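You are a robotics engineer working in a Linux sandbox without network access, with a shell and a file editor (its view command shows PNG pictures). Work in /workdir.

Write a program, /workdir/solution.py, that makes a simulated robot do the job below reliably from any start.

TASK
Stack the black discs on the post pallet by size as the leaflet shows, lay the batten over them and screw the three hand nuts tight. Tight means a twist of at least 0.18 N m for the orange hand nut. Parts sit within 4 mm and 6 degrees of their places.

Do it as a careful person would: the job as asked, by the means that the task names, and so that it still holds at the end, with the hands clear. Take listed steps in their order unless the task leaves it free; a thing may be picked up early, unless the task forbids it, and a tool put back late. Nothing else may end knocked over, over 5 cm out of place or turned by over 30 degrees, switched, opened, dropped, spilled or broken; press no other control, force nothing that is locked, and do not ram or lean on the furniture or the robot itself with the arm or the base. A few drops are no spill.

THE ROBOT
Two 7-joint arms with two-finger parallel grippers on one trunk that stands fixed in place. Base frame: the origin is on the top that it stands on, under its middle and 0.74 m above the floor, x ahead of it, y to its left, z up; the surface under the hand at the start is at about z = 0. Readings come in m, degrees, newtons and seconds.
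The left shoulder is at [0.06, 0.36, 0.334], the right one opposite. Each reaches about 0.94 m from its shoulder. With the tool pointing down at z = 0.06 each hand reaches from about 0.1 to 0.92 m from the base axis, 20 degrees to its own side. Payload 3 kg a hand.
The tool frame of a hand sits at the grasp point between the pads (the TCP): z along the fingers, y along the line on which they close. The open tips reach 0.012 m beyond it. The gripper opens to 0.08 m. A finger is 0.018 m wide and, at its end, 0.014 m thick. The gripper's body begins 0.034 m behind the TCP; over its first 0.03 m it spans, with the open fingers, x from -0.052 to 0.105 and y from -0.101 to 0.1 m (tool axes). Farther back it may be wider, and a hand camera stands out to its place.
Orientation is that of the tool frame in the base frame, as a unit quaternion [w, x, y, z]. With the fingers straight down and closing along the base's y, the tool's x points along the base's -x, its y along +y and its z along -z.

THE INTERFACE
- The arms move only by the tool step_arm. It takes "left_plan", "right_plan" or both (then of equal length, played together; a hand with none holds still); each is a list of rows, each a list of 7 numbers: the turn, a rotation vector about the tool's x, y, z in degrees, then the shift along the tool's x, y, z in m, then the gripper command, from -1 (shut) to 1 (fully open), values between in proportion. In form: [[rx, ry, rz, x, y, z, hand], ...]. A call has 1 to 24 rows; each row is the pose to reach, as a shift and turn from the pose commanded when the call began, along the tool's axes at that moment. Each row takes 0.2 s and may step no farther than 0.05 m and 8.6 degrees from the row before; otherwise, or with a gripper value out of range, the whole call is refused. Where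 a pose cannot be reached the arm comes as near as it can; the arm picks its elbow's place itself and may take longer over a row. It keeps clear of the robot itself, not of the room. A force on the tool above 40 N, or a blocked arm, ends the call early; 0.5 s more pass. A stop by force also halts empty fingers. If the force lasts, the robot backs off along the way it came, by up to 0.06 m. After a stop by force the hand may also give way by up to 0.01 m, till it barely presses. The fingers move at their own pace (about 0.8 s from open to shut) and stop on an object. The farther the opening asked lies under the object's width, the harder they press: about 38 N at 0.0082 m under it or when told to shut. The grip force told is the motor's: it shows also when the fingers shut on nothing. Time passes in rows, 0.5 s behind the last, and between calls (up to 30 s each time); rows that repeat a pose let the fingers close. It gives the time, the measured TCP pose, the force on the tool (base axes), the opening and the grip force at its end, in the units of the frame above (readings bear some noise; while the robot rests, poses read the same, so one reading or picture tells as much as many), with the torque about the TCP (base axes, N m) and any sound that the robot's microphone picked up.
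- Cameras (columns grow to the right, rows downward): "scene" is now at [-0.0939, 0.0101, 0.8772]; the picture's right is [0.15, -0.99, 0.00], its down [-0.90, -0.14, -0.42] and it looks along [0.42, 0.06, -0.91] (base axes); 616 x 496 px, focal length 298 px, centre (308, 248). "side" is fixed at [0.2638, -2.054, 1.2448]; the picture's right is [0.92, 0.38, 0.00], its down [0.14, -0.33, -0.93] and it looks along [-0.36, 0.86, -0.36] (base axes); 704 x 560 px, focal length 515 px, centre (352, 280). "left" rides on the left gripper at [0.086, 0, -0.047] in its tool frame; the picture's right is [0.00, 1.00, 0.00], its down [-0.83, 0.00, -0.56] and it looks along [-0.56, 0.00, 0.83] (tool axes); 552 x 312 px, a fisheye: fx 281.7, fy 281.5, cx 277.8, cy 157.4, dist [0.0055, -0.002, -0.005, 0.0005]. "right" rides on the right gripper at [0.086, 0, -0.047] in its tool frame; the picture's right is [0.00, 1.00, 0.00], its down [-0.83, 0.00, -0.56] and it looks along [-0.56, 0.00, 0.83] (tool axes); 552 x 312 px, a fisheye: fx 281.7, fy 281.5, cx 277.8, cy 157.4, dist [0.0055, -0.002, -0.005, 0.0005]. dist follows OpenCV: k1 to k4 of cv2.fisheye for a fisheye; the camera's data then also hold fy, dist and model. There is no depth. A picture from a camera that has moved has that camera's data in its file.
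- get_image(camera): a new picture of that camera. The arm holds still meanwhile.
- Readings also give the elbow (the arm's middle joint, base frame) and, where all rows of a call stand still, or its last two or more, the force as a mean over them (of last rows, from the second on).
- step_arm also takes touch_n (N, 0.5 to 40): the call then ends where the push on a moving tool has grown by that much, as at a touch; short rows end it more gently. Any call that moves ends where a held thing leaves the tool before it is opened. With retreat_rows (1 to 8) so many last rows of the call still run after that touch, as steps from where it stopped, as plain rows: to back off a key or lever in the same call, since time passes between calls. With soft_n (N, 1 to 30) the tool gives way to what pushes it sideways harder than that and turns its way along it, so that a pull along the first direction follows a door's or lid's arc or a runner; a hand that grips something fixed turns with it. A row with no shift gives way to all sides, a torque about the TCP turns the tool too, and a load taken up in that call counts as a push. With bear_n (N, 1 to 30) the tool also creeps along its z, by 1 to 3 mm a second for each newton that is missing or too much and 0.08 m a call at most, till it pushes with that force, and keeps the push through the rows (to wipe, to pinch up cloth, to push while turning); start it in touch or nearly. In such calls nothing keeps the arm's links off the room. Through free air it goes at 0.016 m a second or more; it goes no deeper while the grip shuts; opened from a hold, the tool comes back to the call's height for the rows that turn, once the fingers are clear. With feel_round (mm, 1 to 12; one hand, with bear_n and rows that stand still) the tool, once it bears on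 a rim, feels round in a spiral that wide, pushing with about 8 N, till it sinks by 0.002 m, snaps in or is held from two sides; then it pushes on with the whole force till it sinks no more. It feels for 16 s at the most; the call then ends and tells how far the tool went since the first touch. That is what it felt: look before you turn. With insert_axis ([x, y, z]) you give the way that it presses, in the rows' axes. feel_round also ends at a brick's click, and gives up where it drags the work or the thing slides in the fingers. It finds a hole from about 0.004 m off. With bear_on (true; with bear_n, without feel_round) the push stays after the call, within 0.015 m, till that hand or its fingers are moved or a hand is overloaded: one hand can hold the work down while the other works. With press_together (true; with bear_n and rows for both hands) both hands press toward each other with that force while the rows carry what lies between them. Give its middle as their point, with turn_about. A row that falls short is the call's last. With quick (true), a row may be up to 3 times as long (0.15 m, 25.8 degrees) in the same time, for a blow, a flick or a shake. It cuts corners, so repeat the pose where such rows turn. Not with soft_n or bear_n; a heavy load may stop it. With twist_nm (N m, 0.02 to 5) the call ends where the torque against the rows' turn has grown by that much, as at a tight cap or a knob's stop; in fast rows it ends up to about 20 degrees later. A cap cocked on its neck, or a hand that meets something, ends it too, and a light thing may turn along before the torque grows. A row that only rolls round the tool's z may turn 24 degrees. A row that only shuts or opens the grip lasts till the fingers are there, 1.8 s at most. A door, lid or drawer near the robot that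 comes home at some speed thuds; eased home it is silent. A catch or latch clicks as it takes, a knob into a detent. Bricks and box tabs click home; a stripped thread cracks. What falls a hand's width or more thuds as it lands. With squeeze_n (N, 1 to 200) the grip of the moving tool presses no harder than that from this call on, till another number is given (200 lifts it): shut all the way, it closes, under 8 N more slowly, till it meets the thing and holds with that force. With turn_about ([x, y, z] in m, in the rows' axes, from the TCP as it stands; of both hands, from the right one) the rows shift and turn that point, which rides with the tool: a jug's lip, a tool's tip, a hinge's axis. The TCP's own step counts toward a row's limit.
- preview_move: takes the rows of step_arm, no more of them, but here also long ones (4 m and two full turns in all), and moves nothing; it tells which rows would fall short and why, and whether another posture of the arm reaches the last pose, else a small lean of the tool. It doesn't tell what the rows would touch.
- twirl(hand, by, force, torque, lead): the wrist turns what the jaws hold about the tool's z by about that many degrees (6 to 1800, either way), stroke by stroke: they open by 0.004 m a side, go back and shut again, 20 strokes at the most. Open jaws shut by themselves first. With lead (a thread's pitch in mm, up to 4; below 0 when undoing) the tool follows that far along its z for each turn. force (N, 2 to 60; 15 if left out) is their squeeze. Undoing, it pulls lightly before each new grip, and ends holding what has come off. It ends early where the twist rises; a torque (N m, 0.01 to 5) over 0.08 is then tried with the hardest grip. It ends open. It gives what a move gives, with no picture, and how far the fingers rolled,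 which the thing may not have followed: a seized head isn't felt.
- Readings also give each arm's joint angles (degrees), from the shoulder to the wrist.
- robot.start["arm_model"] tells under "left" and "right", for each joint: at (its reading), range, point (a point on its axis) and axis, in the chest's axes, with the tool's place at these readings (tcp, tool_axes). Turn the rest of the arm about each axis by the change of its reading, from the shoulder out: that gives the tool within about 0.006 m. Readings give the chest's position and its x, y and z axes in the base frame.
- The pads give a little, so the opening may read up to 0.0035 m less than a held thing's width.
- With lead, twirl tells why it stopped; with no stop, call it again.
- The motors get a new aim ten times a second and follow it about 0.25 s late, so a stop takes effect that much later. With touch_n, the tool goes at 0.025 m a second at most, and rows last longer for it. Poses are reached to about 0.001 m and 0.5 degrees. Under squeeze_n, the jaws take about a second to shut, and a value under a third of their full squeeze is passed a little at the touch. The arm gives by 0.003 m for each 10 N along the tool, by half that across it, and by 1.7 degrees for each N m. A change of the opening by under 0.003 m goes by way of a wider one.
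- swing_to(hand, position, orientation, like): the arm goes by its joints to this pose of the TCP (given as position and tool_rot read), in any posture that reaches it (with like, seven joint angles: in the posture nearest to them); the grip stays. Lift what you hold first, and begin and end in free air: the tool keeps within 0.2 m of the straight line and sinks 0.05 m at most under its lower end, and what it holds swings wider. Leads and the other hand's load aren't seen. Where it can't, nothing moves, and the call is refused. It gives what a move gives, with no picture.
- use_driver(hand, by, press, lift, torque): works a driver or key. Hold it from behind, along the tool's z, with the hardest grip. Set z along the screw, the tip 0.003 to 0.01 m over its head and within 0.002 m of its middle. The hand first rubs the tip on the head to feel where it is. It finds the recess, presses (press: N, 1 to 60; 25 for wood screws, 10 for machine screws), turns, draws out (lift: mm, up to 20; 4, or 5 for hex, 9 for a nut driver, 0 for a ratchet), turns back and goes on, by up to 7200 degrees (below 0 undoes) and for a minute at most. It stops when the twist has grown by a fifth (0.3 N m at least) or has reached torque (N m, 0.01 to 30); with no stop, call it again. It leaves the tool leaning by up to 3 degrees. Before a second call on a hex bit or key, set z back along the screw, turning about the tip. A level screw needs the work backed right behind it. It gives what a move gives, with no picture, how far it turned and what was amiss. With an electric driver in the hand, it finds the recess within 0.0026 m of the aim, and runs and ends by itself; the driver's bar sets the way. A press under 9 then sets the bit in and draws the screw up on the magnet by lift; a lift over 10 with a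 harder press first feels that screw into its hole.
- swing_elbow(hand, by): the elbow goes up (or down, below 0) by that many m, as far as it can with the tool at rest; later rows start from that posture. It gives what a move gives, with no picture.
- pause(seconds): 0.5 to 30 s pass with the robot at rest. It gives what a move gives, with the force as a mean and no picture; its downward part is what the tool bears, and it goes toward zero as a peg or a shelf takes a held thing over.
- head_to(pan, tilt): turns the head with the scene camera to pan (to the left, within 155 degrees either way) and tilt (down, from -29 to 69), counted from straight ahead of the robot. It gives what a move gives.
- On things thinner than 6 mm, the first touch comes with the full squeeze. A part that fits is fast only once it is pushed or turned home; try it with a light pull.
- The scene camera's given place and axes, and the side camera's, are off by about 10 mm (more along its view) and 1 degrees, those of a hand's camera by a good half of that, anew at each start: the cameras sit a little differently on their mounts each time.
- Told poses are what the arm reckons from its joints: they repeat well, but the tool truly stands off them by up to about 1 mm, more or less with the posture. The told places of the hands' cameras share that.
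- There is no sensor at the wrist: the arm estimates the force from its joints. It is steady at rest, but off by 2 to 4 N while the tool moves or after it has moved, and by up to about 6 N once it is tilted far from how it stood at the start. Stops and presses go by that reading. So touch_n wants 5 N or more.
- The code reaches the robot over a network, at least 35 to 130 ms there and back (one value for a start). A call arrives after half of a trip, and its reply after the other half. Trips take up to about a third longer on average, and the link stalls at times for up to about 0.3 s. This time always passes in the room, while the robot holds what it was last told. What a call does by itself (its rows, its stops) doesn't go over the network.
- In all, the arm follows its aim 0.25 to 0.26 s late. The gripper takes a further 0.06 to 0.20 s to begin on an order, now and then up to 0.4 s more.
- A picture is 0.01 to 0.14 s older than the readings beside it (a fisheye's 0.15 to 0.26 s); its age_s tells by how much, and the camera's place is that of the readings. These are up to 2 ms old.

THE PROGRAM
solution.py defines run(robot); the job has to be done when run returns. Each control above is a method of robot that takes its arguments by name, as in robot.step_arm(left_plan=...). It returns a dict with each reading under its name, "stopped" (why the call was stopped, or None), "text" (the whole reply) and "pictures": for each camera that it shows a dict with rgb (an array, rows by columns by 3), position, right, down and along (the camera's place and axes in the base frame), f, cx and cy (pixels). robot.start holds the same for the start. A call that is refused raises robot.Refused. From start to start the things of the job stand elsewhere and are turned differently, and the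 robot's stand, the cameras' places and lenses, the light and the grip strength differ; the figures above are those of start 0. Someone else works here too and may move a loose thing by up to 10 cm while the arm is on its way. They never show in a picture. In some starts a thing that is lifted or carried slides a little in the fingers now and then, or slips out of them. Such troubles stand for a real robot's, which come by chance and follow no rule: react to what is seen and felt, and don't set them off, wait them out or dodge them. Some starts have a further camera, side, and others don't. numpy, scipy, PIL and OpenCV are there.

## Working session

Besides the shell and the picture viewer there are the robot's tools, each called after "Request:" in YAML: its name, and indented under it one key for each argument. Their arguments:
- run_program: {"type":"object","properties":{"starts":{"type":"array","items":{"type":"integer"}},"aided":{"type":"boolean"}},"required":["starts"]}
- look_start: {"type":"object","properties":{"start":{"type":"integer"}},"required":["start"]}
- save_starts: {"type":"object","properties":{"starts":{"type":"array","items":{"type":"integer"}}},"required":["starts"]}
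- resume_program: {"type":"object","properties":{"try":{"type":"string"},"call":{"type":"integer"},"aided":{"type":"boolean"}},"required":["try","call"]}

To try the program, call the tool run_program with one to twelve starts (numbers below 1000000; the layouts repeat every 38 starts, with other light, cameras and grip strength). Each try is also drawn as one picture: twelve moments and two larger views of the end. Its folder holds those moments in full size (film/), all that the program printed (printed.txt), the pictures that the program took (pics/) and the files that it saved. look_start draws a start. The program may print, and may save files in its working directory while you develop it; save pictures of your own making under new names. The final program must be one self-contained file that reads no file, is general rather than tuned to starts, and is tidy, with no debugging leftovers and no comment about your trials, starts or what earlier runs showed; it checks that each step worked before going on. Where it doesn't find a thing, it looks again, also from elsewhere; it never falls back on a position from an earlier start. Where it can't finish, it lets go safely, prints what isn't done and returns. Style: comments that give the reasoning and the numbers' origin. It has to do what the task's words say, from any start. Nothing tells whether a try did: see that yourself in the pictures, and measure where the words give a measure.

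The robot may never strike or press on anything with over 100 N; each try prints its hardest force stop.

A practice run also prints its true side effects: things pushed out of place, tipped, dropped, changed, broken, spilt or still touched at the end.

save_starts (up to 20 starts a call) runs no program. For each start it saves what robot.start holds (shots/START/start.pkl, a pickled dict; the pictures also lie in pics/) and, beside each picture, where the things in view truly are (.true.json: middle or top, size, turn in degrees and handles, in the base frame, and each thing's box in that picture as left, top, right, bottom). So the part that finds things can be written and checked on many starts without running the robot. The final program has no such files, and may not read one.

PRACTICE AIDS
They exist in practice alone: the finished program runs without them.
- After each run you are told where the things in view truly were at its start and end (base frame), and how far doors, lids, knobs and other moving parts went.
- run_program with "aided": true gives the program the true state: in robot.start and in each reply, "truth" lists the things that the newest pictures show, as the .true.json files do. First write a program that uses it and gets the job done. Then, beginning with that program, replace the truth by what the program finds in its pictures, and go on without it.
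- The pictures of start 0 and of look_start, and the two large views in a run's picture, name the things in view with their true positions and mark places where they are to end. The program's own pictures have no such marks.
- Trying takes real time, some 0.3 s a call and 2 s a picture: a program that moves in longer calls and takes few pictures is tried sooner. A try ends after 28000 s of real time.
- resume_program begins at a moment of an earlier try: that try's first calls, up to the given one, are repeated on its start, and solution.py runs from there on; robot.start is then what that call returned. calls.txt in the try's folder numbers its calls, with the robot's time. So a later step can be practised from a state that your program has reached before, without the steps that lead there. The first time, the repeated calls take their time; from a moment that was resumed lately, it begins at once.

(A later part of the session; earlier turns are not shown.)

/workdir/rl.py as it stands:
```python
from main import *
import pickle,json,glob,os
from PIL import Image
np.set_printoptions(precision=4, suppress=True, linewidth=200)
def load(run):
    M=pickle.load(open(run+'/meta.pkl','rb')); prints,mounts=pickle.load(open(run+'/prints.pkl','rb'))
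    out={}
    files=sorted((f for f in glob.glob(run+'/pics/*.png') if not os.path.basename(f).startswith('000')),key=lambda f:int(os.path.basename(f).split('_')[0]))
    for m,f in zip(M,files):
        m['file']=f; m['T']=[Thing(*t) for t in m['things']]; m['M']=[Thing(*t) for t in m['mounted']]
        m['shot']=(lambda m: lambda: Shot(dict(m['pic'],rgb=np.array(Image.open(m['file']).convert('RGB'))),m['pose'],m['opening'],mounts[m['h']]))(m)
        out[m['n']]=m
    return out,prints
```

```bash
cd /workdir && cat src/h_job.py
```

```text
# ---------------------------------------------------------------------------------------------
# The job
# ---------------------------------------------------------------------------------------------

# The TCP's height over a part's underside: the tips, 0.012 longer, stay 0.004 off what is below.
GRIP_Z = {'large': 0.020, 'medium': 0.017, 'small': 0.016, 'batten': 0.016, 'nut': 0.016}
HOVER = 0.042                                # over the grip's height: for a close look, and over any loose part
BATTEN_GRIP = 0.025                          # gripped this far off its middle, the camera sees the middle hole
LOWEST_Z = POST_TOP - 0.031                  # lower than this the palm, 0.034 behind the TCP, meets the posts
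TRIES = 7                                    # for each step

# A nut slides down its post to the thread, and from there takes six turns to meet the batten.
PITCH = 0.00125
THREAD_Z = 0.113
SEATED_Z = STACK_TOP + SIZE['batten'][1]
FREE_TURNS = 1850                            # degrees; nearly a turn is left for the slow strokes
NUT_OPENING = 0.042                          # open fingers go round the lobes with 0.005 to spare
TIGHT = 0.26                                 # N m: the 0.18 asked for, and room for the reading's error


def seats():
    """Where the parts belong, in the pallet's frame and in the leaflet's order."""
    discs = [Thing(kind, np.array([x, 0.0]), 0.0, DECK_Z + level * SIZE[kind][1])
             for kind, x in zip(DISCS, POST_X) for level in range(COUNT[kind])]
    nuts = [Thing('nut', np.array([x, 0.0]), 0.0, THREAD_Z) for x in POST_X]
    return discs + [Thing('batten', np.zeros(2), 0.0, STACK_TOP)] + nuts


def name_of(seat):
    if seat.kind in DISCS:
        return '%s disc %d' % (seat.kind, round((seat.z - DECK_Z) / SIZE[seat.kind][1]) + 1)
    return 'the batten' if seat.kind == 'batten' else 'the nut on the %s post' % DISCS[POST_X.index(seat.xy[0])]


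@dataclass(eq=False)
class Grasp:
    """A part, and the pose of the tool that grips it as it lies."""
    hand: str
    part: Thing
    P: np.ndarray
    R: np.ndarray
    opening: float                           # of the fingers on their way down
    posture: np.ndarray = None               # the arm's, over the part, if the plain one will not do
    final: bool = False                      # whether the part can go on the pallet in this grasp

    def part_at(self, P, R):
        """The part's place when the tool has carried it to a pose."""
        x, y, z = P + R @ self.R.T @ (at(self.part.xy, self.part.z) - self.P)
        return Thing(self.part.kind, np.array([x, y]), self.part.yaw + yaw_of(R) - yaw_of(self.R), z)

    def hover(self):
        return self.P + HOVER * UP, self.R


def grasps_of(hand, part, tilt=0, offsets=(BATTEN_GRIP,), play=(0.01, 0.01), step=15):
    """Ways to grip a part: a round one from any side, the batten across and at these offsets from its middle.

    play is the room between the part and each of the open fingers."""
    if part.kind == 'batten':
        sides = [(part.yaw + end, offset) for offset in offsets for end in (0, 180)]
    else:
        sides = [(yaw, 0.0) for yaw in range(0, 360, step)]
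    P = at(part.xy, part.z + GRIP_Z[part.kind] + 0.002 * bool(tilt))         # leaning fingers reach lower with a corner
    opening = SIZE[part.kind][0] + sum(play)
    return [Grasp(hand, part, P + down(yaw) @ (-offset, (play[0] - play[1]) / 2, 0), down(yaw, tilt), opening)
            for yaw, offset in sides if opening < 0.0801]


class Job:
    def __init__(self, robot):
        self.robot = robot
        self.arms = Arms(robot)
        self.table = Table(robot, self.arms)
        self.held = None                     # the grasp, while a part is in a hand
        self.setbacks = 0                    # in the step under way
        self.threaded = None                 # the seat whose part was last felt going on its post
        self.turned = {}                     # for the seat of each nut, the degrees that it was turned
        self.dice = np.random.default_rng(0)

    # ---- Fetching ----

    def plain_grasp(self, grasps):
        """The first of these grasps that has room in the plain posture; after a setback, any of them."""
        def room_of(grasp):
            poses = [(grasp.P, grasp.R), grasp.hover(), *way_in(grasp.hand, *grasp.hover())]
            return self.arms.path_clearance(grasp.hand, poses, self.table.things(but=grasp.part), grasp.opening)

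        grasps = [grasp for grasp in grasps if can_twist(grasp.hand, grasp.P, yaw_of(grasp.R))]
        if self.setbacks > 1:
            self.dice.shuffle(grasps)
        return first_roomy(grasps, room_of)

    def final_grasp(self, parts, seat):
        """An upright grasp by a hand that reaches the seat too, with little to turn on the way."""
        grasps = []
        for hand in self.table.hands_for(seat):
            twist = twist_of(hand, self.table.pallet.xy, self.table.yaws_over(hand, seat)[0])
            own = [grasp for part in parts for grasp in grasps_of(hand, part) if not out_of_reach(hand, grasp.P)]
            grasps += sorted(own, key=lambda grasp: abs(twist_of(hand, grasp.P, yaw_of(grasp.R)) - twist))
        grasp = self.plain_grasp(grasps)
        return grasp and replace(grasp, final=True)

    def any_grasp(self, part):
        """A grasp that will do for shifting a part: leaning or with little play if need be, last in an awkward posture."""
        hands = sorted(HANDS, key=lambda hand: reach_of(hand, part.xy)[0])
        for play in ((0.01, 0.01), (0.004, 0.004), (0.004, 0.016), (0.016, 0.004)):
            grasp = self.plain_grasp([grasp for tilt in (0, 15, -15, 30) for hand in hands for grasp in
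                                      grasps_of(hand, part, tilt, sorted(np.arange(-10, 11) / 100, key=abs), play)])
            if grasp:
                return grasp
        options = []
        for grasp in (grasp for tilt in (0, -10, -20, 20, 30) for grasp in
                      grasps_of(hands[0], part, tilt, np.arange(-3, 4) * 0.03, step=20)):
            merit, room, posture = self.arms.best_posture(grasp.hand, grasp.P, grasp.R, grasp.hover()[0][2],
                                                          self.table.things(but=part), grasp.opening)
            if room >= 0.005:
                options.append((merit + 0.002 * self.setbacks * self.dice.random(), replace(grasp, posture=posture)))
        return max(options, key=lambda option: option[0])[1] if options else None

    def choose_grasp(self, seat):
        """A grasp on a part for this seat or, if all of those are hemmed in, on the nearest neighbour."""
        parts = [part for part in self.table.loose if part.kind == seat.kind]
        if not parts:
            raise Setback('no such part is to be seen')
        grasp = self.final_grasp(parts, seat)
        others = sorted((other for other in self.table.loose if other.kind != seat.kind),
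                        key=lambda other: room_gap(part_balls(other), parts[:1]))
        for part in parts + others[:3]:
            grasp = grasp or self.any_grasp(part)
        if grasp is None:
            raise Setback('there is no room to grip it')
        return grasp

    def holds(self, grasp):
        """The pads give by up to 0.0035, and a nut is 0.002 narrower between its lobes."""
        return -0.006 < self.arms.opening(grasp.hand) - SIZE[grasp.part.kind][0] < 0.003

    def pick(self, grasp):
        """Looks at a part from close by, grips it where it shows and lifts it."""
        arms, table, hand, known = self.arms, self.table, grasp.hand, grasp.part
        arms.jaws[hand] = min(grasp.opening, 0.08)
        if grasp.posture is None:
            table.move(hand, *grasp.hover())
        else:
            table.move(hand, *arms.stage(hand))
            arms.swing_through(hand, arms.joint_way(hand, arms.joints(hand), grasp.posture, table.things())[1:])
        shot = table.shoot(hand)
        near = [part for part in table.loose if part is not known and distance_from(part, grasp.P) < 0.06]
        sighting = sight_part(shot, known, shot.clear_of(bodies_of(near)))
        part = sighting.part
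        if not is_sound(sighting, 0.3) or part.kind != known.kind or norm(part.xy - known.xy) > 0.012:
            raise Setback('it is no longer where it was')
        R = turn(part.yaw - known.yaw if part.kind == 'batten' else 0) @ grasp.R
        P = at(part.xy, part.z) + R @ grasp.R.T @ (grasp.P - at(known.xy, known.z))
        # Quickly till the tips are 0.005 over the part, then by feel.
        if arms.straight(hand, at(P, part.z + SIZE[part.kind][1] + 0.02), R):
            arms.lower(hand, P[2])
        if norm(arms.pose(hand)[0] - P) > 0.005:
            raise Setback('the fingers met something on their way down')
        arms.grip(hand, 0, squeeze_n=200)
        P, R = arms.pose(hand)
        # The fingers have drawn the part to their middle, and the batten into line with them.
        across = R[:2, 1]
        part = replace(part, xy=part.xy + across * (across @ (P[:2] - part.xy)),
                       yaw=yaw_of(R) if part.kind == 'batten' else part.yaw)
        grasp = replace(grasp, part=part, P=P, R=R)
        if not self.holds(grasp):
            raise Setback('the fingers did not close on it')
        table.loose.remove(known)
        self.held, arms.load[hand] = grasp, part_balls(part, P, R)
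        if not (arms.rise(hand, P[2] + HOVER) and self.holds(grasp)):
            raise Setback('it slipped from the fingers')

    def free_spots(self, hands):
        """Poses for setting the held part down with room round it; near ones that these hands reach come first."""
        grasp, things = self.held, self.table.things()
        now = to_polar(grasp.hand, *self.arms.aim[grasp.hand])
        spots = grid((0.10, 0.60), (-0.60, 0.60), 0, 0.02).reshape(-1, 3)
        # Near one arm's column, that arm is too cramped and is in the way of the other.
        short = np.max([(PLAIN_REACH[0] + 0.03 - reach_of(hand, spots)[0]).clip(0) for hand in HANDS], 0)
        beyond = np.min([out_of_reach(hand, spots, 0.03) for hand in hands or HANDS], 0)
        cost = norm(spots[:, :2] - self.arms.aim[grasp.hand][0][:2], axis=1) + 10 * np.maximum(short, beyond)
        if grasp.posture is not None:        # an awkward posture holds for a short way only
            cost[norm(spots[:, :2] - grasp.P[:2], axis=1) > 0.22] = np.inf
        options = []
        for more in (0, 30, -30, 60, -60, 90, -90) if grasp.part.kind == 'batten' else (0,):
            for spot, way in zip(spots[cost < np.inf], cost[cost < np.inf]):
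                P, R = from_polar(grasp.hand, (*reach_of(grasp.hand, spot), grasp.P[2] - grasp.part.z, now[3] + more, now[4]))
                options.append((way + abs(more) / 1000, P, R))
        balls = np.array([placed(self.arms.load[grasp.hand], P, R) for _, P, R in options])
        rooms = room_gap(balls, things)
        return [options[i][1:] for i in np.argsort([way + 20 * max(0.035 - room, 0) for (way, _, _), room in zip(options, rooms)])
                if rooms[i] > 0.012 and norm(grasp.part_at(*options[i][1:]).xy - grasp.part.xy) > 0.03]

    def way_to_spot(self, P, R):
        """A way for the held part to just over a spot, or None."""
        arms, hand, things = self.arms, self.held.hand, self.table.things()
        over = P + HOVER * UP
        if self.held.posture is None:
            fits = can_twist(hand, P, yaw_of(R)) and arms.path_clearance(hand, [(P, R), (over, R)], things) > 0.012
            return arms.way_to(hand, over, R, things) if fits else None
        # The robot makes no big change of posture with a part in its hand, so the arm keeps its own.
        here, there, below = (to_polar(hand, *pose) for pose in (arms.aim[hand], (over, R), (P, R)))
        way = polar_line(hand, here, there, 0.015)
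        return (way, [], []) if arms.kept_posture_clearance(hand, way + polar_line(hand, there, below, 0.015), things) > 0.005 else None

    def let_go(self, clear_z):
        """Opens the fingers by 0.006 a side and draws them up."""
        hand, kind = self.held.hand, self.held.part.kind
        self.arms.grip(hand, SIZE[kind][0] + 0.012)
        self.held, self.arms.load[hand] = None, NO_LOAD
        if not self.arms.rise(hand, clear_z):
            raise Setback('the %s hand did not come free' % hand)

    def set_down(self, hands=()):
        """Sets the held part down on a free spot, if possible where one of these hands reaches it."""
        grasp, arms = self.held, self.arms
        for P, R in self.free_spots(hands):
            way = self.way_to_spot(P, R)
            if way:
                arms.go(grasp.hand, way)
                arms.lower(grasp.hand, P[2], GENTLY)        # a part that has slid touches down early
                self.table.loose.append(replace(grasp.part_at(*arms.pose(grasp.hand)), z=0.0))
                self.let_go(P[2] + HOVER)
                arms.straighten(grasp.hand, self.table.things())
                return
        raise Setback('there is no free spot to set a part down')

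    def fetch(self, seat):
        """Takes a part for a seat in hand. One that lies awkwardly is first shifted to a better spot."""
        for _ in range(6):
            self.pick(self.choose_grasp(seat))
            if self.held.final:
                return
            self.set_down(self.table.hands_for(seat))
        raise Setback('it could not be brought within reach')

    # ---- Putting on ----

    def slide_in_hand(self, shot):
        """How far the held part shows off its place along the pads; 0 if it does not show well."""
        part = self.held.part_at(*shot.pose)
        sighting = sight_part(shot, part, shot.clear_of())
        if sighting.likeness < 0.55:
            return 0.0
        # Of a round part, only the rim toward the camera shows well; its rounded edge draws it in by 0.001.
        rim = 0 if part.kind == 'batten' else sighting.swell + (SIZE[sighting.part.kind][0] - SIZE[part.kind][0]) / 2 + 0.001
        return (sighting.part.xy - part.xy) @ shot.pose[1][:2, 0] + rim

    def put_on(self, seat):
        """Threads the held part on its post and lets go as low as the hand can get."""
        arms, table, grasp = self.arms, self.table, self.held
        hand, grip_z = grasp.hand, grasp.P[2] - grasp.part.z
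        shot = table.look_over(hand, seat, grasp)
        # A slide downward looks like one sideways, so a part that has slid is gripped anew.
        slide = self.slide_in_hand(shot)
        if abs(slide) > 0.002 and self.setbacks < 3:
            raise Setback('it has slid in the fingers')
        target, R = table.pallet.carrying(seat), arms.aim[hand][1]
        poses = []
        for R in (down(target.yaw), down(target.yaw + 180)) if seat.kind == 'batten' else (R,):
            xy = target.xy - grasp.part_at(np.zeros(3), R).xy - np.clip(slide, -0.002, 0.002) / 2 * R[:2, 0]
            if can_twist(hand, xy, yaw_of(R)):
                poses.append((at(xy, POST_TOP + grip_z + 0.008), R))
        pose = first_roomy(poses, lambda pose: arms.path_clearance(hand, [pose], [table.leaflet]))
        if pose is None:
            raise Setback('the %s hand cannot bring it over the posts' % hand)
        table.move(hand, *pose)
        arms.settle(hand, pose[0][:2])

        def threaded():
            return arms.pose(hand)[0][2] - grip_z < POST_TOP - 0.007

        # A nut is taken down till it meets the thread.
        end_z = max(LOWEST_Z, seat.z + grip_z + (-0.002 if seat.kind == 'nut' else 0.001))
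        if arms.lower(hand, POST_TOP + grip_z - 0.008, GENTLY):
            arms.lower(hand, end_z)
        if not threaded() and self.holds(grasp):
            arms.note(hand, self.robot.step_arm(**{hand + '_plan': [[0, 0, 0, 0, 0, 0, -1]] * 3}, bear_n=6, feel_round=4))
            if arms.pose(hand)[0][2] > end_z:
                arms.lower(hand, end_z)
        if not self.holds(grasp):
            raise Setback('it slipped from the fingers')
        if not threaded():
            raise Setback('it did not go on the post')
        self.let_go(OVER_Z)
        arms.straighten(hand, table.things())

    def recover(self, seat=None):
        """Ends with empty hands in the plain posture, whatever happened; a part still held is set down."""
        arms = self.arms
        if self.held and not self.holds(self.held):
            arms.load[self.held.hand], self.held = NO_LOAD, None
        for hand in HANDS:
            if arms.jaws[hand] == 0 and not (self.held and self.held.hand == hand):
                arms.grip(hand, arms.opening(hand) + 0.012)
            z = arms.aim[hand][0][2]
            if z < OVER_Z - 0.01:
                arms.rise(hand, OVER_Z if z > 0.075 else 0.062)
        if self.held:
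            self.set_down(self.table.hands_for(seat) if seat else ())
        for hand in HANDS:
            arms.straighten(hand, self.table.things())

    def look_at(self, seat):
        """A shot from over a seat. After a setback the hands take turns."""
        hands = self.table.hands_for(seat)
        if not hands:
            raise Setback('neither hand can work over the pallet')
        hand = hands[(self.setbacks > 2) * self.setbacks % len(hands)]
        self.arms.jaws[hand] = max(self.arms.jaws[hand], NUT_OPENING)
        return hand, self.table.look_over(hand, seat)

    def mount(self, seat):
        """Puts a part in its seat, and checks that it is there."""
        table = self.table
        if self.setbacks or not any(part.kind == seat.kind for part in table.loose):
            self.recover(seat)
            there = table.shows(self.look_at(seat)[1], seat)
            table.survey()
            # A part that is gone from the table is on the post if it shows there, or was felt going on.
            if table.missing(seat.kind) > 0 and (there or self.threaded is seat):
                table.mounted.append(seat)
                return
        self.threaded = None
        self.fetch(seat)
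        self.put_on(seat)
        self.threaded = seat
        if not table.shows(self.look_at(seat)[1], seat):
            raise Setback('it does not show on its post')
        table.mounted.append(seat)

    # ---- Screwing ----

    def stroke_range(self, hand, xy):
        """The widest range of twists through which the hand can turn over a post: (first, degrees)."""
        twists = np.arange(TWIST_RANGE[0] + 10, TWIST_RANGE[1] - 9, 10)[::-SIDE[hand]]
        best, run = [], []
        for twist in twists:
            pose = from_polar(hand, (*reach_of(hand, xy), SEATED_Z + GRIP_Z['nut'], twist, 0))
            run = run + [twist] if self.arms.path_clearance(hand, [pose], [self.table.leaflet]) > 0.012 else []
            best = max(best, run, key=len)
        if len(best) < 7:
            raise Setback('there is no room to turn the hand')
        return best[0], abs(best[-1] - best[0])

    def stroke(self, hand, seat, by, step, **options):
        """Grips a nut, turns it and follows it down. Returns the angle turned."""
        arms = self.arms
        turned = arms.roll(hand, by, step, 0.0, min(PITCH * by / 360, seat.z - SEATED_Z), **options)
        seat.z = max(seat.z - PITCH * turned / 360, SEATED_Z)
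        self.turned[seat] = self.turned.get(seat, 0) + turned
        if not -0.006 < arms.opening(hand) - SIZE['nut'][0] < 0.003:
            raise Setback('the nut is not between the fingers')
        return turned

    def tighten(self, seat):
        """Runs a nut down and tightens it."""
        arms, table = self.arms, self.table
        if self.setbacks:
            self.recover()
        hand, _ = self.look_at(seat)
        xy = table.pallet.carrying(seat).xy
        first, span = self.stroke_range(hand, xy)
        P, R = from_polar(hand, (*reach_of(hand, xy), seat.z + GRIP_Z['nut'], first, 0))
        arms.jaws[hand] = NUT_OPENING
        table.move(hand, at(P, POST_TOP + 0.026), R)
        arms.settle(hand, xy)
        if not arms.lower(hand, P[2]):
            raise Setback('the fingers met something on their way down')
        # While it runs free, a light grip does; that slips before the pallet would turn.
        while self.turned.get(seat, 0) < FREE_TURNS - 30:
            by = min(span, FREE_TURNS - self.turned.get(seat, 0))
            turned = self.stroke(hand, seat, by, 24, squeeze_n=15)
            if turned < by - 15:
                raise Setback('the hand was stopped while turning')
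            arms.roll(hand, -by, 24, NUT_OPENING)
        # The twist reading drifts with the wrist's angle, but the drop on letting go is the nut's own.
        step = 6
        for _ in range(16):
            arms.grip(hand, 0, squeeze_n=200)
            turned = self.stroke(hand, seat, 12 * step, step, twist_nm=0.28)
            step, gripped = 3 if arms.reading['stopped'] else 6, arms.torque(hand)
            arms.grip(hand, NUT_OPENING)
            if abs(gripped - arms.torque(hand)) >= TIGHT:
                break
            arms.straight(hand, at(P, seat.z + GRIP_Z['nut']), R)
        else:
            raise Setback('it does not get tight')
        arms.rise(hand, OVER_Z)
        arms.straighten(hand, table.things())

    # ---- The whole ----

    def persist(self, name, step, *arguments):
        """Tries a step till it works. Returns whether it did."""
        for self.setbacks in range(TRIES):
            try:
                step(*arguments)
                return True
            except (Setback, self.robot.Refused) as trouble:
                print('%s: %s' % (name, trouble))
        return False

    def begin(self):
        """Gets both hands up and out of the way, and finds everything."""
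        for hand in HANDS:
            self.arms.rise(hand, PARK[hand][0][2])
        for hand in HANDS:
            self.table.park(hand)
        self.table.find_all(2 if self.setbacks else 1)

    def finish(self):
        """Leaves the hands empty and clear of the work."""
        self.recover()
        for hand in HANDS:
            self.table.park(hand)
```

```bash
cd /workdir && cat fake.py t17.py; ls runs | tail -20
```

```text
import sys,pickle,time,io,contextlib,traceback
import os; os.environ['OMP_NUM_THREADS']=os.environ['OPENBLAS_NUM_THREADS']='1'
exec(open('main.py').read()); TRIES=int(os.environ.get('T',3))
np.set_printoptions(precision=3,suppress=True,linewidth=200)
W=pickle.load(open('world.pkl','rb'))
class Refused(Exception): pass
class Fake:
    Refused=Refused
    def __init__(s,n,trouble=0,seed=0):
        T=[Thing(k,xy.copy(),y) for k,xy,y in W[n]]; s.pal,s.leaf,s.parts=T[0],T[1],T[2:]; s.on=[]; s.rng=np.random.default_rng(n+1000*seed); s.trouble=trouble
        st=pickle.load(open(f'shots/{n}/start.pkl','rb')); s.q={h:np.radians(st[h+'_joint angles']) for h in HANDS}
        s.pose={h:link_frames(h,s.q[h])[-1] for h in HANDS}; s.w={h:0.08 for h in HANDS}; s.held=None; s.t=0; s.calls=0; s.pics=0; s.tq=0; s.ang={}; s.ev=[]; s.room=(1,''); s.start=s.read()
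    def read(s,stopped=None):
        r={'stopped':stopped,'time':s.t,'text':''}
        for h in HANDS:
            x,y,z,w=Rotation.from_matrix(s.pose[h][1]).as_quat(); r.update({h+'_position':s.pose[h][0].tolist(),h+'_tool_rot':[w,x,y,z],h+'_opening':s.w[h],h+'_joint angles':np.degrees(s.q[h]).tolist(),h+'_wrist_torque':[0,0,s.tq]})
        return r
    def pause(s,seconds): s.t+=seconds; return s.read()
    def get_image(s,camera): s.pics+=1; return {'pictures':{camera:None}}
    def check(s,h,what):
        links=np.concatenate(arm_balls(h,s.q[h])[2:]); T=[s.pal,s.leaf]+s.parts+s.on
        tips=placed(fingers(s.w[h]),*s.pose[h]); T2=[t for t in T if distance_from(t,s.pose[h][0])>0.025 or t.kind=='leaflet']
        if s.held and s.held.hand==h and s.held.part not in s.on: tips=np.concatenate([tips,part_balls(s.held.part_at(*s.pose[h]))]); T2=[t for t in T2 if s.pose[h][0][2]>0.16 or s.pose[h][0][2]<0.08 or t.kind=='leaflet']
        for g,n in ((robot_gap(h,s.q[h],s.q[OTHER[h]]),'robot'),(room_gap(links,T if s.pose[h][0][2]>0.105 or s.pose[h][0][2]<0.09 else [s.leaf]),'links'),(room_gap(tips,T2),'tips')):
            if g<s.room[0]: s.room=(g,n+' '+what+' t=%d'%s.t+str(s.pose[h][0]))
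    def shove(s,t):
        for _ in range(200):
            n=replace(t,xy=t.xy+s.rng.uniform(0.04,0.1)*turn(s.rng.uniform(0,360))[:2,0],yaw=t.yaw+s.rng.uniform(-20,20),z=0.0)
            b=part_balls(n) if t.kind!='pallet' else placed(beads(*[((-.13,y,.017),(.13,y,.017),.02) for y in(-.05,0,.05)]),at(n.xy,0),turn(n.yaw))
            if room_gap(b,[o for o in [s.pal,s.leaf]+s.parts if o is not t])>0.004 and gap(b,FEET)>0.03 and 0.02<n.xy[0]<0.62 and abs(n.xy[1])<0.68:
                if t.kind=='pallet':
                    for o in s.on: m=n.carrying(t.seeing(o)); o.xy,o.yaw=m.xy,m.yaw
                t.xy,t.yaw,t.z=n.xy,n.yaw,0.0; return True
    def step_arm(s,touch_n=None,twist_nm=None,**kw):
        h='left' if 'left_plan' in kw else 'right'; rows=np.array(kw[h+'_plan']); P0,R0=s.pose[h]; s.calls+=1; s.t+=0.6; prev=np.zeros(7)
        assert 1<=len(rows)<=24
        for row in rows:
            da=angle_between(*[Rotation.from_rotvec(r[:3],degrees=True).as_matrix() for r in(prev,row)])
            assert norm(row[3:6]-prev[3:6])<=0.05 and da<=(24.001 if not row[:2].any() else 8.6),(row,prev); prev=row
        for row in rows:
            P,R=P0+R0@row[3:6],R0@Rotation.from_rotvec(row[:3],degrees=True).as_matrix(); s.t+=0.2
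            w=(row[6]+1)*0.04; p,r=s.pose[h]
            if s.held and s.held.hand==h:
                g=s.held; part=g.part_at(P,R)
                if w>0.001:
                    s.t+=0.4; s.held=None; s.tq=0; s.w[h]=w
                    if g.part not in s.on:
                        part=g.part_at(p,r); own=s.pal.seeing(part)
                        if part.z>0.03:
                            assert min(norm(own.xy-(x,0)) for x in POST_X)<0.002,own
                            if part.kind in DISCS: part.z=DECK_Z+sum(o.kind==part.kind for o in s.on)*SIZE[part.kind][1]
                            s.on.append(part)
                        else: assert abs(part.z)<0.002,part; s.parts.append(part); s.ev.append('set-'+part.kind[0])
                elif g.part in s.on:
                    a=s.ang[g.part]=s.ang.get(g.part,0)+wrap(yaw_of(r)-yaw_of(R)); s.tq=max(0,a-2170)*0.013; g.part.z=max(SEATED_Z,THREAD_Z-a/360*PITCH)
                    if twist_nm and s.tq>twist_nm: s.ang[g.part]=2200; return s.read('twist')
                elif part.kind=='nut' and P[2]>0.1 and part.z<THREAD_Z and P[2]<p[2]-1e-6 and touch_n: return s.read('touch')
                elif s.rng.random()<s.trouble*0.002 and P[2]>0.04:
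                    part=g.part_at(p,r)
                    if s.shove(part): s.parts.append(part); s.held=None; s.w[h]=0; s.ev.append('DROP'); return s.read('lost')
            elif w<0.001 and s.w[h]>0.001:
                s.t+=0.8; c=[t for t in s.parts+s.on if distance_from(t,P-0.008*UP)<0.007]; s.w[h]=0
                if c:
                    c[-1].xy=c[-1].xy+R[:2,1]*(R[:2,1]@(P[:2]-c[-1].xy)); s.held=Grasp(h,c[-1],P,R,0); s.w[h]=SIZE[c[-1].kind][0]-0.001
                    if c[-1] in s.parts: s.parts.remove(c[-1])
            else: s.w[h]=w
            q=plain_posture(h,P,R)
            if q is None or abs(q-s.q[h]).max()>0.7:
                Q=postures(h,P,R,1.0)
                if not len(Q) or norm(Q-s.q[h],axis=1).min()>0.7: s.ev.append('SHORT'); return s.read()
                q=Q[norm(Q-s.q[h],axis=1).argmin()]
            s.q[h]=q; s.pose[h]=(P,R); s.check(h,'row')
        if s.rng.random()<s.trouble*0.004 and s.pose[h][0][2]>0.15 and s.parts:
            t=s.pal if s.rng.random()<0.2 else s.parts[s.rng.integers(len(s.parts))]
            if s.shove(t): s.ev.append('MOVE-'+t.kind[0])
        return s.read()
    def swing_to(s,hand,position,orientation,like):
        q0=s.q[hand]; s.t+=2.5; s.calls+=1
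        if abs(np.radians(like)-q0).max()>0.6 and 'swing' not in s.ev[-1:]: s.ev.append('swing')
        for q in np.linspace(q0,np.radians(like),5): s.q[hand]=q; s.pose[hand]=link_frames(hand,q)[-1]; s.check(hand,'swing')
        w,x,y,z=orientation; s.pose[hand]=(np.array(position),Rotation.from_quat([x,y,z,w]).as_matrix())
        return s.read()
class Shot:
    def __init__(s,pic,pose,opening,mount): s.pose,s.mount=pose,mount
    def clear_of(s,*a): pass
def told_mount(*a): return np.zeros(6)
def search_rings(*a): return 1,replace(F.pal),0
def find_leaflet(*a): return replace(F.leaf)
def calibrate(shots,p):
    Y=[yaw_of(s.pose[1]) for s in shots if s.pose[0][2]<0.3]
    if len(Y)<4 or np.ptp(np.unwrap(Y,period=360))<170: F.ev.append('cal'+str(np.round(Y)))
    return replace(F.pal),shots
def learn_print(*a): pass
def bodies_of(t): return []
def find_parts(shot,hid,z=0): return [Sighting(replace(t),0,1,1,.4) for t in F.parts if z==0]
def align_print(shot,p,*a): return 1,replace(F.pal)
def count_discs(shot,xy,kind): return sum(t.kind==kind for t in F.on)
def sight_part(shot,g,clear):
    c=[t for t in F.parts+F.on+([F.held.part_at(*shot.pose)] if F.held else []) if norm(at(t.xy-g.xy,t.z-g.z))<0.008]
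    return Sighting(replace(c[-1],yaw=g.yaw+wrap(c[-1].yaw-g.yaw,180)),0,1,1,.1) if c else Sighting(g,0,0,1,.1)
import os
if os.environ.get('V'):
    _pick=Job.pick
    def pick(s,g):
        print('  pick',g.hand,g.part.kind,g.part.xy,to_polar(g.hand,g.P,g.R),'final' if g.final else 'cramped' if g.posture is not None else '',file=sys.stderr); _pick(s,g)
    Job.pick=pick
    _go=Arms.go
    def go(s,h,way):
        if way is None: print('  NOWAY',h,to_polar(h,*s.aim[h]),[f.name for f in traceback.extract_stack()][-6:],file=sys.stderr)
        _go(s,h,way)
    Arms.go=go
if __name__=='__main__':
    trouble,seed=float(sys.argv[1]),int(sys.argv[2])
    for n in map(int,sys.argv[3:]):
        F=Fake(n,trouble,seed); t0=time.time(); o=io.StringIO()
        try:
            with contextlib.redirect_stdout(o): run(F)
        except Exception: o.write(traceback.format_exc()[-700:])
        print(n,'sim %d calls %d pics %d cpu %d on %d'%(F.t,F.calls,F.pics,time.time()-t0,len(F.on)),'room %.3f %s'%F.room,' '.join(F.ev),'|',o.getvalue().strip().replace('\n',' / ').replace('put on ','').replace('the ','')[:300],flush=True)
from fake import *
def setup(n,gone=()):
    F=Fake(n); j=Job(F); t=j.table; t.pallet,t.leaflet,t.loose=F.pal,F.leaf,[p for p in F.parts if p.kind not in gone]
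    for h in HANDS: j.arms.aim[h]=PARK[h]
    return F,j,t
if __name__=='__main__':
  F,j,t=setup(12); print(F.pal,F.leaf)
  for x in POST_X:
    xy=F.pal.to_base([x,0,0])[:2]
    for h in HANDS: print(h,xy,reach_of(h,xy),[(int(twist_of(h,xy,y)),round(j.arms.path_clearance(h,[(at(xy,z),down(y)) for z in (STACK_TOP,OVER_Z)],[F.leaf]),3)) for y in F.pal.yaw+90+np.array([0,25,-25,50,-50,90,-90,180])])
  for n in (21,29,16,12,19,20,24,25,26):
    F,j,t=setup(n)
    print(n,'pal',F.pal.xy,[(p.kind,p.xy,round(p.yaw),round(min(reach_of(h,p.xy)[0] for h in HANDS),3)) for p in F.parts if p.kind=='batten' or min(reach_of(h,p.xy)[0] for h in HANDS)<0.2 or norm(p.xy)<0.12])
020_start0
021_start0
022_start0
023_start1
023_start2
023_start3
024_start0
025_start0
026_start0
026_start12
026_start21
026_start26
026_start5
026_start9
027_start0
027_start12
027_start21
027_start26
027_start5
027_start9
```

```bash
cd /workdir && grep -n -E "stroke|tight|drop|locate" runs/027_start21/out.txt | tail -60 | cut -c1-130; cat t24.py; grep -h twirl runs/019*/log.txt runs/020*/log.txt -A1 | cut -c1-330 | head -12
```

```text
105:468 851   locate l 0.93 shift [-0.2  0.1] -0.0 yaw -91.6
107:476 862   locate l 0.93 shift [-0.  -0.1] 0.0 yaw -91.6
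109:479 865   locate l 0.98 shift [0.1 0. ] 0.0 yaw -91.6
110:497 865   stroke l 72 total 1922 T -0.15 None
111:498 865   drop -0.03
112:501 865   stroke l 71 total 1993 T -0.19 None
113:502 865   drop -0.04
114:505 865   stroke l 72 total 2065 T -0.17 None
115:506 865   drop -0.09
116:509 865   stroke l 72 total 2137 T -0.17 None
117:510 865   drop -0.01
118:513 865   stroke l 56 total 2192 T -0.23 stopped in row 10 (left hand): the torque grew by the amount asked; the commanded pos
119:514 865   drop -0.10
120:517 865   stroke l 0 total 2193 T -0.14 stopped in row 2 (left hand): the torque grew by the amount asked; the commanded pose 
121:518 865   drop -0.04
122:521 865   stroke l 1 total 2194 T -0.44 stopped in row 2 (left hand): the torque grew by the amount asked; the commanded pose 
123:522 865   drop -0.28
124:523 865 tight the nut on the large post 2194
125:526 974   locate l 0.98 shift [0.3 0. ] -0.0 yaw -91.6
126:545 974   stroke l 70 total 1913 T -0.14 None
127:546 974   drop -0.01
128:549 974   stroke l 70 total 1983 T -0.3 None
129:550 974   drop -0.12
130:553 974   stroke l 70 total 2053 T -0.1 None
131:554 974   drop 0.07
132:557 974   stroke l 70 total 2122 T 0.14 None
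133:558 974   drop 0.34
134:559 974 tight the nut on the medium post 2122
135:562 1063   locate l 0.93 shift [ 0.4 -0.8] 0.1 yaw -91.4
136:566 1063 PRINT tighten the nut on the small post: the hand was stopped while turning
137:575 1088   locate l 0.94 shift [-0.4 -0.7] -0.3 yaw -91.7
138:578 1088 PRINT tighten the nut on the small post: the hand was stopped while turning
139:587 1112   locate l 0.93 shift [-0.7 -0.1] -0.2 yaw -91.9
140:590 1112 PRINT tighten the nut on the small post: the hand was stopped while turning
141:603 1148   locate r 0.97 shift [-0.7 -0.1] -0.0 yaw -91.9
142:607 1148 PRINT tighten the nut on the small post: the hand was stopped while turning
143:616 1180   locate r 0.98 shift [0.  0.7] -0.1 yaw -92.0
144:627 1180   stroke r 68 total 1891 T -0.25 None
145:628 1180   drop -0.01
146:631 1180   stroke r 68 total 1959 T -0.33 None
147:632 1180   drop -0.01
148:635 1180   stroke r 68 total 2027 T 0.08 None
149:636 1180   drop 0.10
150:639 1180   stroke r 33 total 2060 T -0.17 stopped in row 8 (right hand): the torque grew by the amount asked; the commanded po
151:640 1180   drop -0.16
152:643 1180   stroke r 6 total 2066 T -0.31 stopped in row 4 (right hand): the torque grew by the amount asked; the commanded pos
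153:644 1180   drop -0.22
154:647 1180   stroke r 6 total 2072 T -0.45 stopped in row 3 (right hand): the torque grew by the amount asked; the commanded pos
155:648 1180   drop -0.29
156:650 1180 tight the nut on the small post 2072
157:654 1263   locate r 0.95 shift [ 0.2 -0.5] -0.0 yaw -92.0
158:659 1263   stroke r 21 total 2215 T -0.45 stopped in row 6 (right hand): the torque grew by the amount asked; the commanded po
159:660 1263   drop -0.50
160:662 1263 tight the nut on the large post 2215
161:666 1290   locate r 0.98 shift [-0.3 -0.1] -0.1 yaw -92.1
162:671 1290   stroke r 11 total 2133 T -0.04 stopped in row 3 (right hand): the torque grew by the amount asked; the commanded po
163:672 1290   drop 0.02
164:675 1290   stroke r 14 total 2146 T -0.37 stopped in row 7 (right hand): the torque grew by the amount asked; the commanded po
165:676 1290   drop -0.27
166:677 1290 tight the nut on the medium post 2146
from rl import *
for s in (21,5):
    M,prints=load('runs/027_start%d'%s)
    for n in sorted(M):
        m=M[n]
        if len(m['M'])<14 or abs(m['pose'][0][2]-0.19)>0.005 or m['opening']<0.035: continue
        sh=m['shot'](); pal=m['T'][0]
        _,pal=align_print(sh,pal,prints[m['h']],lambda p: posts_of(p)+bodies_of([p.carrying(x) for x in m['M']]))
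        seat=min(m['M'][13:],key=lambda x: norm(pal.carrying(x).xy-m['pose'][0][:2]))
        part=pal.carrying(seat)
        if norm(part.xy-m['pose'][0][:2])>0.02: continue
        t=[o for o in m['truth'] if 'nut' in o['name'] and norm(np.array(o['centre'][:2])-part.xy)<0.01]
        r=sight_part(sh,part,sh.clear_of(posts_of(pal)))
        print(s,n,m['h'][0],seat.xy[0],'z %.4f'%seat.z,t and (t[0]['centre'][2],t[0]['yaw']),'fit d',((r.part.xy-part.xy)*1000).round(1),'like %.2f view %.2f sw %.1f'%(r.likeness,r.in_view,r.swell*1000),'yawerr %.1f'%wrap(r.part.yaw-t[0]['yaw'],60) if t else '',m['file'][-16:])
[167.1] 1 671.9 twirl r {'by': 720, 'force': 15, 'torque': 0.25, 'lead': 1.25} [0.4176 0.0991 0.1283] F [1.3, -2.6, -1.0] w 0.046 [ 60  23  -8 120   4  38  42]  
   # fingers rolled: 720.0 | strokes: 6 [0.23, 0.2, -0.05]
--
[202.3] 3 727.0 twirl r {'by': 720, 'force': 15, 'torque': 0.25, 'lead': 1.25} [0.4181 0.0988 0.1271] F [-0.1, -0.9, -1.6] w 0.0472 [ 62  23  -9 120   4  38  43]  
   # fingers rolled: 720.0 | strokes: 6 [0.12, -0.1, -0.11]
--
[205.5] 5 781.8 twirl r {'by': 720, 'force': 15, 'torque': 0.25, 'lead': 1.25} [0.4178 0.0981 0.1261] F [1.0, -0.2, -0.8] w 0.0464 [ 62  24  -9 120   4  39  43]  
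   # fingers rolled: 720.0 | strokes: 6 [-0.08, 0.14, -0.03]
--
[54.2] 7 797.2 twirl r {'by': 720, 'force': 15, 'torque': 0.25, 'lead': 1.25} [0.4182 0.0982 0.1259] F [0.2, 0.5, -1.1] w 0.0452 [ 55  23  -3 119   1  39  20] the twist at the wrist rose to the torque asked for 
   # fingers rolled: 27.0 | strokes: 2 | stopped: the twist at the wrist rose to the torque asked for [-0.1, 0.06, -0.05]
```

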